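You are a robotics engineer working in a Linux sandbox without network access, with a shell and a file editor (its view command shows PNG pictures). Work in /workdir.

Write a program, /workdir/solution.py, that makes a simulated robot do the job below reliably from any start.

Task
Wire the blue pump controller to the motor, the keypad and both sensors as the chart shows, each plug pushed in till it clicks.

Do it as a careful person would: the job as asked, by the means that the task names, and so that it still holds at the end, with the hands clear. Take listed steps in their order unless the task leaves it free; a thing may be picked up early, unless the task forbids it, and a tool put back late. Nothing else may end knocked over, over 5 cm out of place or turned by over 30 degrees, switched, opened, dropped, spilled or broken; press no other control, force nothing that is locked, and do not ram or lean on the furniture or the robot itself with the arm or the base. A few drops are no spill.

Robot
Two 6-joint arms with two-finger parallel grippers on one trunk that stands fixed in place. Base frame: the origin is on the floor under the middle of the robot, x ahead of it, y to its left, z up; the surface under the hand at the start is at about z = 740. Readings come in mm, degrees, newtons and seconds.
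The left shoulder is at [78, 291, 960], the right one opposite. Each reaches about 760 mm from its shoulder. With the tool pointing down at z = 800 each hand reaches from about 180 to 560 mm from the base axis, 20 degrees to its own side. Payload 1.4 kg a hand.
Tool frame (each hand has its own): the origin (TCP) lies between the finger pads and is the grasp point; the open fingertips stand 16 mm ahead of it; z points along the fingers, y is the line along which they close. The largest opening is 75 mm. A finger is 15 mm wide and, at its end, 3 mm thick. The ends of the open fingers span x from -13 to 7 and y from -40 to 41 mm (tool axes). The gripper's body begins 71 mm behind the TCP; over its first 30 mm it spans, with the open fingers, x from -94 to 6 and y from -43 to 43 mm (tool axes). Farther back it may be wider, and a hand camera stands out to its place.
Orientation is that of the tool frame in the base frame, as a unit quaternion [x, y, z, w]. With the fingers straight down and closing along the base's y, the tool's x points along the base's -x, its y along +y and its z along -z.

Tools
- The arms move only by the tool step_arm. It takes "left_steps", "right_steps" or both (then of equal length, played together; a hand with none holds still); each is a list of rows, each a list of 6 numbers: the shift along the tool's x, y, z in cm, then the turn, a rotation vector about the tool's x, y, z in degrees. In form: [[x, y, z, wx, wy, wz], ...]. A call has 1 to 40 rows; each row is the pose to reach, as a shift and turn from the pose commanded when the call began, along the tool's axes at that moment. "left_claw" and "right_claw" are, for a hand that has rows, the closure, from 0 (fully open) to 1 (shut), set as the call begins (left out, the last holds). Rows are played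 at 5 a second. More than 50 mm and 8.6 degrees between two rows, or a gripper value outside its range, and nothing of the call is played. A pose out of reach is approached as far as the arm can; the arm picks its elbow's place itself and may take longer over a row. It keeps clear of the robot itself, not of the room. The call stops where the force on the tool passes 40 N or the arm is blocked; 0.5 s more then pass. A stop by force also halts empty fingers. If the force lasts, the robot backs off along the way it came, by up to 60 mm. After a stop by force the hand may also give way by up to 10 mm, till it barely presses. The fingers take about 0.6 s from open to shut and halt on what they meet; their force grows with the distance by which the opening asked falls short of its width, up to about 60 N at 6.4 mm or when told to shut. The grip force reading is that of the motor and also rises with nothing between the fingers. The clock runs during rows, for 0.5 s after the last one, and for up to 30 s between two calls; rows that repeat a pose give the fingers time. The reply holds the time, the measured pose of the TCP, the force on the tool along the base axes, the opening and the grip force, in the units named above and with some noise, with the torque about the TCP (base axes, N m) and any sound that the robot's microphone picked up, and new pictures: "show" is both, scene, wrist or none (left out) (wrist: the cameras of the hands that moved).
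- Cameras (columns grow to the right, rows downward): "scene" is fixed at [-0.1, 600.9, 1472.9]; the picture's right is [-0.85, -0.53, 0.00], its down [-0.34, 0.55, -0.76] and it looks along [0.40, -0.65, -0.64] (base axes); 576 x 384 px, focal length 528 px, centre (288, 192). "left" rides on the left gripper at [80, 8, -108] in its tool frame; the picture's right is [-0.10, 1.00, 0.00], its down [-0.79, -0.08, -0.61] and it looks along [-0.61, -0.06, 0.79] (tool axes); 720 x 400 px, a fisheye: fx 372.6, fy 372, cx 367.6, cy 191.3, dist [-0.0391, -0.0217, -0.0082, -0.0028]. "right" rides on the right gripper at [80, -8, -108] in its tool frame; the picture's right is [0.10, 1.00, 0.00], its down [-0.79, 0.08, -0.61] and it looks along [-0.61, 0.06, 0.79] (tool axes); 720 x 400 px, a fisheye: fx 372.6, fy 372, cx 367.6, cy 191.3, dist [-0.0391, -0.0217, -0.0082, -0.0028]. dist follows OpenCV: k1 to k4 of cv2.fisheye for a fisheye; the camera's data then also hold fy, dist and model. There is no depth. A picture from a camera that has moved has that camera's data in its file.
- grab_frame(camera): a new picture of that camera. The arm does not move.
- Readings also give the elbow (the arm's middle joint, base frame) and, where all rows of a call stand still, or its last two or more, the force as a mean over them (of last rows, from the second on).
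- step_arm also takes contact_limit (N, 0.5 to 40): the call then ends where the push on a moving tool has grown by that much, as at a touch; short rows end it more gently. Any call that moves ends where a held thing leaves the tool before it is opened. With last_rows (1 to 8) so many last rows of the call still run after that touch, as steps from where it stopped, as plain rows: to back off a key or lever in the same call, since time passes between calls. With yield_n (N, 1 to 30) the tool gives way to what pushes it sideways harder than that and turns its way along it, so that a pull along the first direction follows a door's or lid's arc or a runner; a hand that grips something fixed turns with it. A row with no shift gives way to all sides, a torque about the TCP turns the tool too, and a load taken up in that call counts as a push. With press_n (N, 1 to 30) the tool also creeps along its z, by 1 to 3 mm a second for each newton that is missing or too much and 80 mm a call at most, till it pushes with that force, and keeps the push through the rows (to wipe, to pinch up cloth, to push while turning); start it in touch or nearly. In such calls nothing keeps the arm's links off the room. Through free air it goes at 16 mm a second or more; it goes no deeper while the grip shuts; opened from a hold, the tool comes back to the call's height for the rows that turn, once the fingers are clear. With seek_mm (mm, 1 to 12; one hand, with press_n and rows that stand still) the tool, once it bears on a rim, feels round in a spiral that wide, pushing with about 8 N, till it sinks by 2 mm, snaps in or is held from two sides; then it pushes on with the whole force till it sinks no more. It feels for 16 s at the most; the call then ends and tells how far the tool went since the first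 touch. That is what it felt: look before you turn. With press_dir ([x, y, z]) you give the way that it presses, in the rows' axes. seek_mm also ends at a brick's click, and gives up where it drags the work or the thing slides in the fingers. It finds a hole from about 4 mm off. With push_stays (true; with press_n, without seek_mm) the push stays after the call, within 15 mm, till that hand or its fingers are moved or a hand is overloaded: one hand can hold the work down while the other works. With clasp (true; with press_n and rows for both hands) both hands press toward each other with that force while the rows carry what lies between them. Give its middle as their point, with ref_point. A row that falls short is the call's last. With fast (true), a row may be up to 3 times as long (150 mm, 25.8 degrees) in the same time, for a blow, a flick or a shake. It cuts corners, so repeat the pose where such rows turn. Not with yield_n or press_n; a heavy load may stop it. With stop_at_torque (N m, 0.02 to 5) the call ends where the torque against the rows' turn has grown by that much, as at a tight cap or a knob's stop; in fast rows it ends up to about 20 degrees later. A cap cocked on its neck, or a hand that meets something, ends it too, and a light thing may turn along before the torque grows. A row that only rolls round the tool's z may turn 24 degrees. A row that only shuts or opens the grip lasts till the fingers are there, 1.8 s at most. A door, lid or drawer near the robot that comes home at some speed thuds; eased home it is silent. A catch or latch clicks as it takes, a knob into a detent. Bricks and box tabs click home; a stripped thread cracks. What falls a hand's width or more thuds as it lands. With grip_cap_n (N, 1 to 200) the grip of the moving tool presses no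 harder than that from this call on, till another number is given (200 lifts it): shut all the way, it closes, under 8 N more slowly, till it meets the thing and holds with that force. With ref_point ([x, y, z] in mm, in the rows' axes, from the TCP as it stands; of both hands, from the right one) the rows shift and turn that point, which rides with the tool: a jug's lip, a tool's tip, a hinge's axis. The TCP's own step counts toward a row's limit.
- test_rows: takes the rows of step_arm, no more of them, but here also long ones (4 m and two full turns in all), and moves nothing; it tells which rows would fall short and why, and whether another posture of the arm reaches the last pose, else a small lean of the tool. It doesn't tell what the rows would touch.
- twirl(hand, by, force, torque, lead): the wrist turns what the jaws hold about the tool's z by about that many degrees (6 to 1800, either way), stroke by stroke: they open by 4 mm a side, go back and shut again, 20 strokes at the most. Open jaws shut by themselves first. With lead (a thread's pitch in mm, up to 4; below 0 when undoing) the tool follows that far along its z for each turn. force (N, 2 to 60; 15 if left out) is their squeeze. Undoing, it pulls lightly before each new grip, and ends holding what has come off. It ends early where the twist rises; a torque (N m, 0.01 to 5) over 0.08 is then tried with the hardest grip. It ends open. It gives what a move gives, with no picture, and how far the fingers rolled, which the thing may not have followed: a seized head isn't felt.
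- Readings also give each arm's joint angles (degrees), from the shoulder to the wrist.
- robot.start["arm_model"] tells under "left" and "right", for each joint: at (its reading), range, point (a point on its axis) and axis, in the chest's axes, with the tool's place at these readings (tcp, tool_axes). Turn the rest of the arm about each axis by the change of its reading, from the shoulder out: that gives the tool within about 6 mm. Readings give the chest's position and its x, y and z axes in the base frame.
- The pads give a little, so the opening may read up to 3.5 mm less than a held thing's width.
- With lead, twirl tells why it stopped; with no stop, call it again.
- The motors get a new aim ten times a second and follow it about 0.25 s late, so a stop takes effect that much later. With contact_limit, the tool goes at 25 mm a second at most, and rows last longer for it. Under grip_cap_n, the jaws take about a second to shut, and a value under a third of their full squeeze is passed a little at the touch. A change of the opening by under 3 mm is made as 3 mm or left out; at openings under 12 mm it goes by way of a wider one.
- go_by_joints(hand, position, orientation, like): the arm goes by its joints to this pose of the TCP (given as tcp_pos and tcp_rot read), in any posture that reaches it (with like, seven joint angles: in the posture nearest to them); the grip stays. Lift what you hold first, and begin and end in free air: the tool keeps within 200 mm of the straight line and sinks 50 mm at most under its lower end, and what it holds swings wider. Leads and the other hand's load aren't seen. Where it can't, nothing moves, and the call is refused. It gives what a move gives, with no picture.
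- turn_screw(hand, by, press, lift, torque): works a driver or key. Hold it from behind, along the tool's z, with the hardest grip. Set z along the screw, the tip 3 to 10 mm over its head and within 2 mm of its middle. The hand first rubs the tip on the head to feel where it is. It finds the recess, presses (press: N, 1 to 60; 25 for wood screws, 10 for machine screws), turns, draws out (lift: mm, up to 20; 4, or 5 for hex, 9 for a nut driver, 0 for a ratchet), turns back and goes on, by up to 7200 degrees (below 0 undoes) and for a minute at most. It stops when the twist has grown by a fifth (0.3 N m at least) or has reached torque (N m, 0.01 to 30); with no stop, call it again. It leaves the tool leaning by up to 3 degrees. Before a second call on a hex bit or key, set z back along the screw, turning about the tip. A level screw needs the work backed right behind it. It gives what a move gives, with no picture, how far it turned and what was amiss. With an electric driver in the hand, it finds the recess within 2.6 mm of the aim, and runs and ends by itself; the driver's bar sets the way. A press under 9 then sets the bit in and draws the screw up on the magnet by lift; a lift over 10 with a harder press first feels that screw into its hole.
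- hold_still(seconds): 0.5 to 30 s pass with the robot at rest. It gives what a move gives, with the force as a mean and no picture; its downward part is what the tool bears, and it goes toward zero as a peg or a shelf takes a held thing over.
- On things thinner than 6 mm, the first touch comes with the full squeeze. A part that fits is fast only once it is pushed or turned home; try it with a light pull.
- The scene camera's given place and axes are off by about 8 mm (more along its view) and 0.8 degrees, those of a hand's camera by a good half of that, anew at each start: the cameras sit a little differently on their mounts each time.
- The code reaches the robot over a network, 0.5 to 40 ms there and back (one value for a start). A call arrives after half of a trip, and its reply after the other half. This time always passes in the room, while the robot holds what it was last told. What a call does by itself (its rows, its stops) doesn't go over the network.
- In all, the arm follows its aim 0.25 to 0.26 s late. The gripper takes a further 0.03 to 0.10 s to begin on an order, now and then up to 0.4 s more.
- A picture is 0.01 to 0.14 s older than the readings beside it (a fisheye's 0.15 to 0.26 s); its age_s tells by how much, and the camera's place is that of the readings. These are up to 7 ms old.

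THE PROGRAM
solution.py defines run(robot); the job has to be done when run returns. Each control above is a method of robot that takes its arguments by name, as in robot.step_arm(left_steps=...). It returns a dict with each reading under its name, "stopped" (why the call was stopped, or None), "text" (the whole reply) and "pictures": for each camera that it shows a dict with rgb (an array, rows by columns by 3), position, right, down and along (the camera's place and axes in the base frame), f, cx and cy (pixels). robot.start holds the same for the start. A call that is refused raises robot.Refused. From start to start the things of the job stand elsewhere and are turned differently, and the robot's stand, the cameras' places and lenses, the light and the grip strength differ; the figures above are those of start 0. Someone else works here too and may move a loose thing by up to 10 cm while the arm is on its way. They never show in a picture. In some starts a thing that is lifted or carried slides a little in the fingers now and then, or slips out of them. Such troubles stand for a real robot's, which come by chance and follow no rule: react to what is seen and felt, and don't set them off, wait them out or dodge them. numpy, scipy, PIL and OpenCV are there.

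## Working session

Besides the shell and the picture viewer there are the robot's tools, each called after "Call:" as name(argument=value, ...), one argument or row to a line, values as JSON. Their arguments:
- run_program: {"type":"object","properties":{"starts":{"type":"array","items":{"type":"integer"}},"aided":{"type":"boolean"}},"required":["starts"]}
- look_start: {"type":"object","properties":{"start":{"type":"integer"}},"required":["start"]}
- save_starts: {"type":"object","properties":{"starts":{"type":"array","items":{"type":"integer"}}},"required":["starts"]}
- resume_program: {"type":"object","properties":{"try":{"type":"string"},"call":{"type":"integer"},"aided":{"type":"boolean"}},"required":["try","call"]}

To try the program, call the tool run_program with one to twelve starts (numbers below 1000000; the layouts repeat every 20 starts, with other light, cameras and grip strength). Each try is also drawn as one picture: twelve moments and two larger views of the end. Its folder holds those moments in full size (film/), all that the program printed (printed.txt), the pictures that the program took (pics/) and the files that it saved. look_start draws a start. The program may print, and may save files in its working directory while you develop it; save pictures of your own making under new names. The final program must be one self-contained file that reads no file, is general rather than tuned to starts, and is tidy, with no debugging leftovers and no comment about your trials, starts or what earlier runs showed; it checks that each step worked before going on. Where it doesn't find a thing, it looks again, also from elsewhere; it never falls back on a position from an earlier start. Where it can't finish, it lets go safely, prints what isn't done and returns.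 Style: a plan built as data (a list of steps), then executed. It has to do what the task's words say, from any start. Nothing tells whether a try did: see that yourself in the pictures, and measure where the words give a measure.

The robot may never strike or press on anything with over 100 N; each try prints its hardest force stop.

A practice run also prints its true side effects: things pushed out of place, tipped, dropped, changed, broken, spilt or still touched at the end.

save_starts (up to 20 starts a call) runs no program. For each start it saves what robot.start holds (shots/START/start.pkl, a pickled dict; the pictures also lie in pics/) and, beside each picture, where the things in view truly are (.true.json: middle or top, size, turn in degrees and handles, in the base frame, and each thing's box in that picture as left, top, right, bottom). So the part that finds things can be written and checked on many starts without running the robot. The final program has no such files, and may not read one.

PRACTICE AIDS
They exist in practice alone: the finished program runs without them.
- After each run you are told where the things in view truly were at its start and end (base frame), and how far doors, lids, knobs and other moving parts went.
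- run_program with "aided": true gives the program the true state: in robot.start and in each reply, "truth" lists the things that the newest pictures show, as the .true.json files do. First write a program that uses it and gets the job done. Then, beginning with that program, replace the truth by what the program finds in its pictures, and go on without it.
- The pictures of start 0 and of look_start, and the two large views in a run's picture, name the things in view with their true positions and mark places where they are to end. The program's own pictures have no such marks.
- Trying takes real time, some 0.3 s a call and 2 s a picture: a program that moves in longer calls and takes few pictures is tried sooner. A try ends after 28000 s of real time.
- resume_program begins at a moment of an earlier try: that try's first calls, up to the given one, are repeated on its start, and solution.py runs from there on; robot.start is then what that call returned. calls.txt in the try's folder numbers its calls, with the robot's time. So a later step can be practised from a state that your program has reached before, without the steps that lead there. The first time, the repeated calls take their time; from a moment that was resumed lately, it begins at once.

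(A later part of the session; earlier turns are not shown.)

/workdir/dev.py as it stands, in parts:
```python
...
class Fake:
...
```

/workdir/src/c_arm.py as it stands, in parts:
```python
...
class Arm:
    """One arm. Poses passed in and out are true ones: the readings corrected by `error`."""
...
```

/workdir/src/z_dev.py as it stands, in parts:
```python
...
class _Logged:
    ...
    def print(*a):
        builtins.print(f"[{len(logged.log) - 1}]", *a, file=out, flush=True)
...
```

View /workdir/start0/pics/000_scene.png

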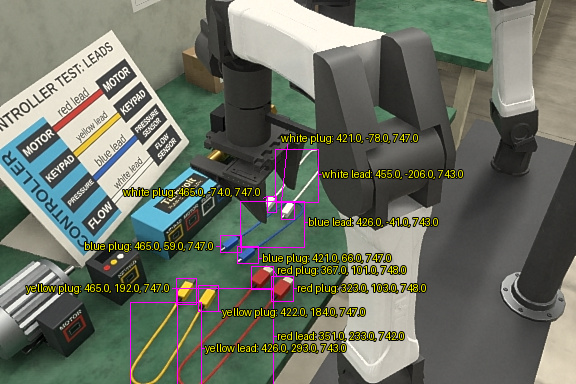

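```bash
cd /workdir; ls runs shots/0 shots/0/pics; cat mont.py; python3 - <<'E'
import json,glob
for s in range(20):
    T={}
    for f in glob.glob(f'shots/{s}/pics/*.true.json'):
        j=json.load(open(f))
        if s==0 and 'scene' in f: print(json.dumps(j)[:1500])
E
```

```text
runs:
002_start0
003_start0
004_start0
004_start1
004_start13
004_start4
006_start1
007_start0
008_start0
009_start0
010_start0
011_start0
012_start0
013_start0
014_start0

shots/0:
pics
start.pkl

shots/0/pics:
000_left.json
000_left.png
000_left.true.json
000_right.json
000_right.png
000_right.true.json
000_scene.json
000_scene.png
000_scene.true.json
import sys,cv2,numpy as np
def mont(files,cols,out,scale=1.0,labels=None):
    ims=[cv2.imread(f) if isinstance(f,str) else f for f in files]
    if scale!=1: ims=[cv2.resize(i,None,fx=scale,fy=scale,interpolation=cv2.INTER_CUBIC if scale>1 else cv2.INTER_AREA) for i in ims]
    h=max(i.shape[0] for i in ims); w=max(i.shape[1] for i in ims)
    rows=(len(ims)+cols-1)//cols
    M=np.zeros((rows*h,cols*w,3),np.uint8)
    for k,i in enumerate(ims):
        r,c=divmod(k,cols); M[r*h:r*h+i.shape[0],c*w:c*w+i.shape[1]]=i
        if labels: cv2.putText(M,str(labels[k]),(c*w+4,r*h+16),cv2.FONT_HERSHEY_SIMPLEX,0.5,(255,0,255),2)
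    cv2.imwrite(out,M)
if __name__=='__main__':
    mont(sys.argv[4:],int(sys.argv[1]),sys.argv[2],float(sys.argv[3]),[f.split('/')[-1][:-4] for f in sys.argv[4:]])
{"time_s": 0.0, "things": [{"name": "red lead", "centre": [351.0, 233.0, 742.0], "corners": [[372.0, 321.0, 742.0], [338.0, 323.0, 742.0], [324.0, 128.0, 748.0], [368.0, 126.0, 748.0]], "top_z": 748.0, "box": [177, 288, 273, 384]}, {"name": "red plug", "centre": [323.0, 103.0, 748.0], "size": [22.0, 16.0, 54.0], "yaw": 177.0, "tilt": 90, "foot_top_z": [740.0, 756.0], "box": [271, 276, 293, 301]}, {"name": "red plug", "centre": [367.0, 101.0, 748.0], "size": [22.0, 16.0, 54.0], "yaw": 177.0, "tilt": 90, "foot_top_z": [740.0, 756.0], "box": [251, 266, 273, 289]}, {"name": "yellow lead", "centre": [426.0, 293.0, 743.0], "corners": [[461.0, 217.0, 747.0], [432.0, 360.0, 742.0], [398.0, 354.0, 742.0], [417.0, 209.0, 747.0]], "top_z": 747.0, "box": [130, 302, 201, 384]}, {"name": "yellow plug", "centre": [422.0, 184.0, 747.0], "size": [16.0, 14.0, 55.0], "yaw": -170.0, "tilt": 90, "foot_top_z": [740.0, 754.0], "box": [198, 285, 218, 311]}, {"name": "yellow plug", "centre": [465.0, 192.0, 747.0], "size": [16.0, 14.0, 55.0], "yaw": -170.0, "tilt": 90, "foot_top_z": [740.0, 754.0], "box": [176, 278, 196, 304]}, {"name": "blue lead", "centre": [426.0, -41.0, 743.0], "corners": [[461.0, 36.0, 747.0], [418.0, 43.0, 747.0], [399.0, -102.0, 742.0], [432.0, -107.0, 742.0]], "top_z": 747.0, "box": [240, 201, 304, 247]}, {"name": "blue plug", "centre": [421.0, 66.0, 747.0], "size": [14.0, 14.0, 52.0], "yaw": -9.0, "tilt": 90, "foot_top_z": [740.0, 754.0], "box": [237, 246, 258, 263]}, {"name"
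```

```bash
cd /workdir; python3 - <<'E'
import json,glob
for s in range(20):
    T={}
    for f in glob.glob(f'shots/{s}/pics/*.true.json'):
        j=json.load(open(f))
        for t in j['things']:
            T[(t['name'],tuple(t.get('centre',t.get('top',[0]))))]=t
    out=[]
    for (n,c),t in sorted(T.items()):
        if 'plug' in n: out.append(f"{n[0]}({c[0]:.0f},{c[1]:.0f},{(t['yaw']+90+180)%360-180:.0f})")
    print(s,' '.join(out), [ (n,c) for (n,c) in T if 'plug' not in n and 'lead' not in n])
E
cat runs/014_start0/out.txt | head -60; cat runs/014_start0/calls.txt | head -50
```

```text
0 b(421,66,81) b(465,59,80) r(323,103,-93) r(367,101,-93) w(421,-78,96) w(465,-74,95) y(422,184,-80) y(465,192,-80) []
1 b(398,-50,83) b(442,-56,83) r(309,200,-57) r(346,224,-57) w(293,45,92) w(337,47,92) y(436,94,-119) y(474,72,-119) []
2 b(439,32,88) b(483,31,88) r(333,185,-107) r(375,172,-107) w(311,87,102) w(354,97,102) y(428,135,-98) y(471,129,-98) []
3 b(417,-4,94) b(461,0,94) r(240,-69,-73) r(282,-56,-73) w(252,-144,66) w(292,-162,66) y(406,165,-120) y(445,143,-120) []
4 b(388,-172,112) b(428,-156,112) r(257,105,-114) r(297,89,-111) w(276,-104,111) w(317,-89,111) y(338,4,-83) y(381,9,-84) []
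5 b(409,-76,80) b(452,-83,80) r(310,112,-91) r(351,119,-91) w(311,3,79) w(355,-6,79) y(423,94,-65) y(463,111,-63) []
6 b(399,-124,123) b(436,-100,123) r(278,230,-115) r(317,212,-115) w(259,-111,88) w(303,-113,87) y(356,52,-116) y(395,33,-116) []
7 b(404,-258,93) b(448,-256,93) r(381,-102,-52) r(415,-75,-52) w(369,-177,82) w(413,-183,82) y(360,80,-72) y(402,94,-72) []
8 b(376,-152,56) b(413,-175,59) r(298,-18,-116) r(335,-34,-111) w(260,-152,110) w(293,-138,113) y(412,-51,-69) y(454,-34,-71) []
9 b(397,45,71) b(438,30,71) r(299,156,-76) r(342,167,-76) w(300,21,52) w(334,-7,52) y(421,146,-97) y(465,141,-97) []
10 b(380,-115,89) b(424,-116,89) r(239,43,-87) r(283,45,-87) w(258,-90,79) w(301,-98,79) y(387,50,-96) y(431,46,-96) []
11 b(417,-114,78) b(460,-123,78) r(297,81,-73) r(339,94,-73) w(316,-85,80) w(360,-93,80) y(415,-19,-113) y(456,-36,-113) []
12 b(392,-106,76) b(434,-118,75) r(277,251,-75) r(319,263,-75) w(284,-15,98) w(328,-8,98) y(401,55,-97) y(445,50,-97) []
13 b(413,-265,89) b(457,-266,89) r(266,26,-108) r(308,12,-108) w(296,-139,77) w(339,-150,77) y(391,-76,-71) y(432,-61,-71) []
14 b(442,47,85) b(486,43,85) r(292,168,-65) r(332,187,-65) w(291,94,72) w(333,81,72) y(418,161,-111) y(459,146,-111) []
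15 b(360,15,84) b(404,10,84) r(252,105,-94) r(296,102,-94) w(320,-57,70) w(362,-70,68) y(376,88,-82) y(420,94,-82) []
16 b(366,-48,80) b(406,-72,82) r(284,147,-85) r(328,152,-85) w(263,-71,109) w(304,-56,105) y(386,42,-62) y(425,63,-62) []
17 b(383,-71,88) b(427,-73,88) r(290,-1,-92) r(334,-3,-92) w(274,-186,89) w(318,-186,89) y(440,46,-110) y(482,31,-110) []
18 b(409,80,85) b(453,76,85) r(285,58,-96) r(329,54,-96) w(326,-126,90) w(371,-126,90) y(402,198,-88) y(446,199,-88) []
19 b(376,-284,88) b(420,-285,88) r(316,-87,-66) r(357,-70,-66) w(327,-202,87) w(371,-205,87) y(404,-49,-91) y(448,-50,-91) []
[2] {'controller': 1.0, 'keypad': 1.0, 'motor': 1.0, 'pressure sensor': 1.0}
[3] {'controller': 1.0, 'keypad': 1.0, 'motor': 1.0, 'pressure sensor': 0.6078431372549019}
[4] {'controller': 0.8760330578512396, 'keypad': 1.0, 'motor': 1.0}
[5] {'controller': 0.9585062240663901, 'keypad': 1.0}
[6] {'controller': 1.0, 'keypad': 1.0, 'motor': 0.8076923076923077, 'pressure sensor': 1.0}
[7] {'controller': 1.0, 'motor': 0.6046511627906976, 'pressure sensor': 1.0}
[8] [(array([425.92, 186.59, 749.1 ]), -82.44422448605746, 2.4179338721469756), (array([468.8 , 193.68, 748.7 ]), -83.18012076197371, 2.396426245747578)]
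[9] hover 0.9166666666666666 [ 1.43  0.58 -3.34 -3.99  1.87  2.21] [469.73 192.11 745.51] -80.94659502692065 [-0.54 -0.78 -0.92  0.3   0.03  0.02]
[10] hover 0.9242424242424242 [-0.29  0.37  0.31  0.75  0.98  0.23] [470.05 192.47 745.79] -80.7344802220872 [ 1.03 -1.98  1.93  0.31  0.12 -0.07]
[11] miss [ 2.04 -2.65  1.73  0.47  0.04  0.04]
[12] miss [-0.85  0.1   0.3   0.02 -0.03 -0.11]
[13] miss [-0.23  0.48  0.12 -0.01  0.08  0.33]
[15] shut 15.1 60.0 [ 0.82 -0.34  0.73 -0.01  0.09  0.3 ]
[16] grip 0.8125 [ 1.78 -0.85 -0.47  0.69 -1.54 -0.46] 15.1
[17] {'controller': 0.9586776859504132, 'motor': 1.0, 'pressure sensor': 0.6078431372549019} [ 0.04 -1.14  0.37]
[17] grip 0.796875 [-0.38  0.12  0.02  0.5   0.88 -0.18] 14.9
[18] {'controller': 0.9586776859504132, 'motor': 1.0} [-0.24  0.25 -0.01]
[18] grip 0.8125 [ 0.23 -0.01 -0.09  0.03 -0.34  0.03] 14.9
[19] {'controller': 0.9586776859504132, 'motor': 1.0} [-0.18 -0.02 -0.4 ]
[19] grip 0.78125 [ 0.14  0.    0.    0.25 -0.44  0.05] 14.9
[20] miss [-6.15 -0.27 -0.66 -0.23 -0.03 -0.1 ]
[21] miss [-3.43  0.88 -0.28  0.19  0.17  0.25]
[22] 0 66.6 [-0.56 -0.17 -0.39 -0.08  0.22 -0.17] [-1.2 -0.1  0.4] [-0.01, -0.01, -0.01] [-0.14  0.67 -0.53  0.16 -0.15 -0.15] 14.9 [([510.0, 240.0, 785.0], -90.0, 88)] []
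[23] -3 67.6 [ 1.17  1.39 -0.93  0.23  0.23  0.19] [-2.1  0.5 -0.7] [-0.02, -0.01, -0.01] [-0.14  0.81 -0.84  0.33  0.11  0.25] 14.9 [([512.0, 241.0, 785.0], -89.0, 88)] []
[24] -6 68.7 [ 3.89  0.23  0.29  0.18  0.63 -0.22] [-2.2  0.2  0.3] [-0.02, -0.04, -0.04] [-0.22  0.89 -0.6  -0.58 -0.33 -0.05] 14.9 [([515.0, 240.0, 786.0], -90.0, 88)] []
[25] pulse14x2 82.3 [ 8.74 -0.45  0.17 -0.   -0.69 -0.22] [2.5 0.1 0.3] [0.0, -0.03, -0.01] [ 0.12 -0.31  0.24  0.78  0.04  0.24] 14.9 [([520.0, 240.0, 785.0], -90.0, 89)] []
[26] pulse16x2 84.6 [10.51 -0.53  0.08 -0.1  -0.75 -0.21] [ 0.  -0.8  0.3] [-0.01, 0.0, -0.01] [ 0.1   0.24 -0.77  1.31  0.1   0.16] 14.9 [([521.0, 240.0, 785.0], -90.0, 89)] []
[27] pulse18x2 87.0 [10.57 -0.55  0.24 -0.01 -0.03 -0.21] [-1.1  0.1 -1.9] [0.06, -0.04, 0.02] [-0.04  0.2  -0.3   0.15  0.08  0.13] 14.9 [([521.0, 240.0, 786.0], -90.0, 88)] []
[28] pulse20x2 89.3 [10.66 -0.43  0.39  0.04 -0.09 -0.29] [-1.9  0.   2.1] [0.03, -0.1, 0.03] [ 0.07  0.24 -0.36  0.22  0.08  0.23] 14.9 [([521.0, 240.0, 786.0], -90.0, 88)] []
[29] pulse22x2 91.7 [14.72 -0.28 -0.2   0.16 -0.91 -0.27] [-0.6  0.1  1.5] [0.0, -0.14, -0.03] [-0.02 -0.13 -0.29  1.32 -0.13  0.33] 14.9 [([526.0, 240.0, 785.0], -90.0, 89)] ['heard: snap']
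[29] ['chest axes', 'chest position', 'heard', "left joints allow a turn about the tool's z of", 'left_elbow', 'left_finger_force', 'left_force', 'left_joint angles', 'left_moment', 'left_opening', 'left_tcp_pos', 'left_tcp_rot', 'pictures', 'right_elbow', 'right_finger_force', 'right_force', 'right_joint angles', 'right_moment', 'right_opening', 'right_tcp_pos', 'right_tcp_rot', 'stopped', 't', 'text', 'truth'] snap
[30] pulse24x1 93.8 [14.5  -0.99  0.04 -0.   -0.37 -0.3 ] [ 1.4 -0.4 -2.9] [0.02, 0.05, -0.03] [-0.03  0.38 -0.84  0.83  0.04  0.16] 14.9 [([525.0, 240.0, 786.0], -90.0, 89)] []
[31] pulse28x1 96.3 [14.82 -0.41 -0.25  0.06 -0.32 -0.31] [-3.1  0.1  1.8] [0.01, -0.16, -0.02] [ 0.07  0.23 -0.64  0.73  0.05  0.26] 14.9 [([526.0, 240.0, 786.0], -90.0, 88)] []
[32] pulse32x1 98.9 [14.7  -0.14 -0.01  0.12 -0.08 -0.17] [ 1.1  0.7 -1.6] [0.03, 0.02, -0.04] [-0.03  0.22 -0.44  0.29 -0.06  0.16] 14.9 [([525.0, 240.0, 786.0], -90.0, 88)] []
[33] pulse36x1 101.4 [14.81 -0.58  0.05 -0.02  0.26 -0.36] [-1.1 -0.4 -1. ] [0.01, -0.06, 0.01] [ 0.11  0.03  0.08 -0.34  0.23  0.26] 14.9 [([525.0, 240.0, 786.0], -90.0, 88)] []
[34] pulse24x2 103.8 [14.98 -0.27  0.03  0.03 -0.04 -0.31] [-2.2  1.   3.7] [0.0, -0.24, -0.01] [ 0.02  0.16 -0.31  0.2   0.12  0.26] 14.9 [([526.0, 240.0, 786.0], -90.0, 88)] []
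[35] pulse28x2 105.5 [14.69 -0.02  0.63  0.    0.51 -0.3 ] [ 0.3  0.2 -4.7] [0.05, 0.1, -0.04] [0. 0. 0. 0. 0. 0.] 14.9 [([525.0, 240.0, 786.0], -90.0, 88)] ['stops so far: 1', 'stopped in row 7 (left hand): the arm was blocked; the commanded pose is now the measured one']
[36] pulse32x2 107.2 [13.04  0.19  1.12 -0.02  0.74 -0.21] [-0.5 -0.7 -3.9] [-0.01, 0.02, -0.04] [0. 0. 0. 0. 0. 0.] 14.9 [([524.0, 240.0, 786.0], -90.0, 87)] ['stops so far: 2', 'stopped in row 6 (left hand): the arm was blocked; the commanded pose is now the measured one']
[37] pulse20x3 109.8 [15.56  1.41  0.15  0.19 -0.57  0.15] [-1.8  0.1  3.4] [-0.01, -0.13, -0.04] [ 0.05  0.05 -0.33  0.82 -0.26  0.09] 14.9 [([526.0, 240.0, 786.0], -90.0, 89)] ['stops so far: 2']
[38] pulse24x3 111.5 [14.86  1.21  0.51  0.21 -0.09  0.  ] [ 1.7 -0.4 -2.9] [0.03, 0.16, -0.02] [0. 0. 0. 0. 0. 0.] 14.9 [([525.0, 240.0, 786.0], -90.0, 88)] ['stops so far: 3', 'stopped in row 6 (left hand): the arm was blocked; the commanded pose is now the measured one']
[39] pulse20x4 114.2 [15.36  1.24  0.13  0.26 -0.14 -0.08] [-4.  -0.3  2.9] [0.02, -0.22, 0.01] [ 0.1   0.18 -0.35  0.28 -0.17  0.26] 14.9 [([526.0, 240.0, 786.0], -90.0, 88)] ['stops so far: 3']
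[40] pulse16x5 117.2 [15.22  0.52  0.19  0.03 -0.11 -0.1 ] [-2.9  0.8  1.9] [-0.04, -0.09, -0.02] [ 0.16  0.29 -0.51  0.34  0.04  0.15] 14.9 [([526.0, 240.0, 786.0], -90.0, 88)] ['stops so far: 3']
[41] pulse20x5 120.1 [15.29  0.52  0.21  0.04 -0.06 -0.1 ] [-4.2  0.3  2.3] [0.02, -0.21, -0.02] [ 0.17  0.23 -0.38  0.22  0.03  0.15] 14.9 [([526.0, 240.0, 786.0], -90.0, 88)] ['stops so far: 3']
[42] pulse24x4 121.9 [14.65  0.25  0.65 -0.06  0.31 -0.17] [ 0.2  0.4 -4. ] [0.01, 0.17, 0.02] [0. 0. 0. 0. 0. 0.] 14.9 [([525.0, 240.0, 786.0], -90.0, 88)] ['stops so far: 4', 'stopped in row 7 (left hand): the arm was blocked; the commanded pose is now the measured one']
1 3.5 s step_arm
2 7.0 s step_arm
3 10.9 s step_arm
4 14.8 s step_arm
5 20.4 s step_arm
6 25.9 s step_arm
7 30.6 s step_arm
8 35.2 s step_arm
9 42.6 s step_arm
10 44.2 s step_arm
11 45.5 s step_arm
12 46.3 s step_arm
13 47.0 s step_arm
14 48.1 s step_arm
15 50.1 s step_arm
16 52.5 s step_arm
17 58.8 s step_arm
18 61.4 s step_arm
19 63.4 s step_arm
20 64.7 s step_arm
21 65.7 s step_arm
22 66.6 s step_arm
23 67.6 s step_arm
24 68.7 s step_arm
25 82.3 s step_arm
26 84.6 s step_arm
27 87.0 s step_arm
28 89.3 s step_arm
29 91.7 s step_arm
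30 93.8 s step_arm
31 96.3 s step_arm
32 98.9 s step_arm
33 101.4 s step_arm
34 103.8 s step_arm
35 105.5 s step_arm
36 107.2 s step_arm
37 109.8 s step_arm
38 111.5 s step_arm
39 114.2 s step_arm
40 117.2 s step_arm
41 120.1 s step_arm
42 121.9 s step_arm
```

```bash
cd /workdir; ls runs/014_start0; python3 - <<'E'
from dev import *
for run in ('014_start0','004_start1','004_start13','004_start4'):
    L=pickle.load(open(f'/workdir/runs/{run}/log.pkl','rb'))
    seen=set()
    for n,k,r in L:
        for t in r.get('truth',[]):
            if 'plug' not in t['name'] and 'lead' not in t['name'] and t['name'] not in seen:
                seen.add(t['name']); print(run,t)
a=Arm(Fake(L[0][2]),'left'); print(a.limits); a=Arm(Fake(L[0][2]),'right'); print(a.limits)
E
grep -n "pulse" -B12 -A12 runs/014_start0/*.py | head -80
```

```text
calls.txt
film
film.png
log.pkl
out.txt
printed.txt
solution.py
014_start0 {'name': 'wiring chart', 'centre': [802.0, 62.0, 873.0], 'size': [420.0, 193.0, 265.0], 'yaw': -78.0, 'tilt': 0, 'foot_top_z': [740.0, 1005.0]}
912-
913-    for gap in (0, -3, -6):
914-        arm.move(target(gap), step=3)
915-        report(gap)
916-    def go(forces, label, **k):
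917-        base = arm.joints_for(target(-(inverse(target(0) @ grip) @ arm.tool @ grip)[0, 3]), arm.true_joints) - arm.error
918-        try:
919-            arm.send([base + arm.windup(arm.true_joints, tip, way * f) for f in forces], **k)
920-        except Trouble as e:
921-            print(e)
922-        report(label)
923-
924:    def pulse(peak, stay):
925-        depth = (inverse(target(0) @ grip) @ arm.tool @ grip)[0, 3]
926-        base = arm.joints_for(target(-depth - 1), arm.true_joints) - arm.error
927-        origin = inverse(arm.forward(arm.command))
928-        cmds = [base + arm.windup(arm.true_joints, tip, way * f) for f in [5, 10] + [(10 + peak) / 2] * (peak > 24) + [peak] * stay + [(10 + peak) / 2] * (peak > 24) + [10, 6, 3, 0, 0]]
929-        rows = [(to_vector(origin @ arm.forward(j)) / (10, 10, 10, 1, 1, 1)).tolist() for j in cmds]
930-        arm.read(self.robot.step_arm(left_steps=rows, fast=True, show="none"))
931-        arm.command = arm.joints if arm.reply["stopped"] else cmds[-1]
932:        report(f"pulse{peak}x{stay}")
933-
934-    for peak in (14, 16, 18, 20, 22, 24, 26, 28):
935:        pulse(peak, 2)
936-        if "heard" in arm.reply["text"]:
937-            print(sorted(arm.reply), arm.reply.get("heard"))
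938-            break
939-    for peak, stay in ((24, 1), (28, 1), (32, 1), (36, 1), (24, 2), (28, 2), (32, 2), (20, 3), (24, 3), (20, 4), (16, 5), (20, 5), (24, 4)):
940:        pulse(peak, stay)
941-
942-
943-Job.experiment = experiment
944-
945-
946-# ---- development only
947-import pickle as _pickle, os as _os, traceback as _tb
948-np.set_printoptions(precision=2, suppress=True, linewidth=200)
949-_REPLAY = ('/workdir/runs/007_start0/log.pkl', 24)
950-
951-
952-class _Logged:Traceback (most recent call last):
  File "<stdin>", line 5, in <module>
ValueError: too many values to unpack (expected 3)
```

```bash
cd /workdir; python3 - <<'E'
from dev import *
L=pickle.load(open(f'/workdir/runs/014_start0/log.pkl','rb'))
a=Arm(Fake(L[0][2]),'left'); print(a.limits); a=Arm(Fake(L[0][2]),'right'); print(a.limits)
for s in range(20):
    for f in glob.glob(f'shots/{s}/pics/*.true.json'):
        j=json.load(open(f))
        c=[t for t in j['things'] if 'chart' in t['name']]
        if c: print(s,c[0]['centre'],c[0]['yaw']); break
E
sed -n 1,40p t11.py; ls runs/007_start0/pics | head -40
```

```text
[[-148.  173.]
 [ -88.  118.]
 [   2.  175.]
 [ -88.   88.]
 [   2.  178.]
 [-118.  118.]]
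[[-148.  173.]
 [ -88.  118.]
 [   2.  175.]
 [ -88.   88.]
 [   2.  178.]
 [-118.  118.]]
import pickle,json,time
exec(open('src/a_geom.py').read()+open('src/b_things.py').read())
np.set_printoptions(precision=1,suppress=True,linewidth=170)
tot=0;miss=0
for i in range(0,40,1):
    s=pickle.load(open(f'shots/{i}/start.pkl','rb'))
    for h in('left','right'):
        if (i+(h=='left'))%2: continue
        p=Picture(s['pictures'][h]); T=[t for t in json.load(open(f'shots/{i}/pics/000_{h}.true.json'))['things'] if 'box' in t]
        t0=time.time(); out=[]
        for c in LEADS:
            P=find_plugs(p,p.read_pose,c,500); TT=[t for t in T if t['name']==c+' plug']; used=set()
            for pl in P:
                u=p.project(apply(inverse(p.read_pose),pl.place))
                m=[k for k,t in enumerate(TT) if t['box'][0]<u[0]<t['box'][2] and t['box'][1]<u[1]<t['box'][3]]
                if m:
                    used.add(m[0]); e=wrap(heading(pl.pose)-TT[m[0]]['yaw']-90)
                    if abs(e)>12 or pl.on_edge: out.append(f'{c} yaw{e:.0f} edge{pl.on_edge} {pl.score:.2f}@{u}')
                else: out.append(f'FALSE {c} {u} {pl.place} {pl.score:.2f}')
            for k,t in enumerate(TT):
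                b=t['box']
                if t['centre'][0]<470 and b[3]<150 and b[1]>6 and b[0]>60 and b[2]<660:
                    tot+=1
                    if k not in used: miss+=1; out.append(f'MISS {c} {b}')
        if out: print(i,h,round(time.time()-t0,1),*out)
print(tot,miss)
000_left.json
000_left.png
000_right.json
000_right.png
000_scene.json
000_scene.png
002_left.json
002_left.png
004_left.json
004_left.png
005_left.json
005_left.png
007_left.json
007_left.png
009_left.json
009_left.png
011_left.json
011_left.png
012_left.json
012_left.png
014_left.json
014_left.png
016_left.json
016_left.png
020_left.json
020_left.png
022_left.json
022_left.png
023_left.json
023_left.png
024_left.json
024_left.png
026_left.json
026_left.png
027_left.json
027_left.png
036_left.json
036_left.png
040_left.json
040_left.png
```

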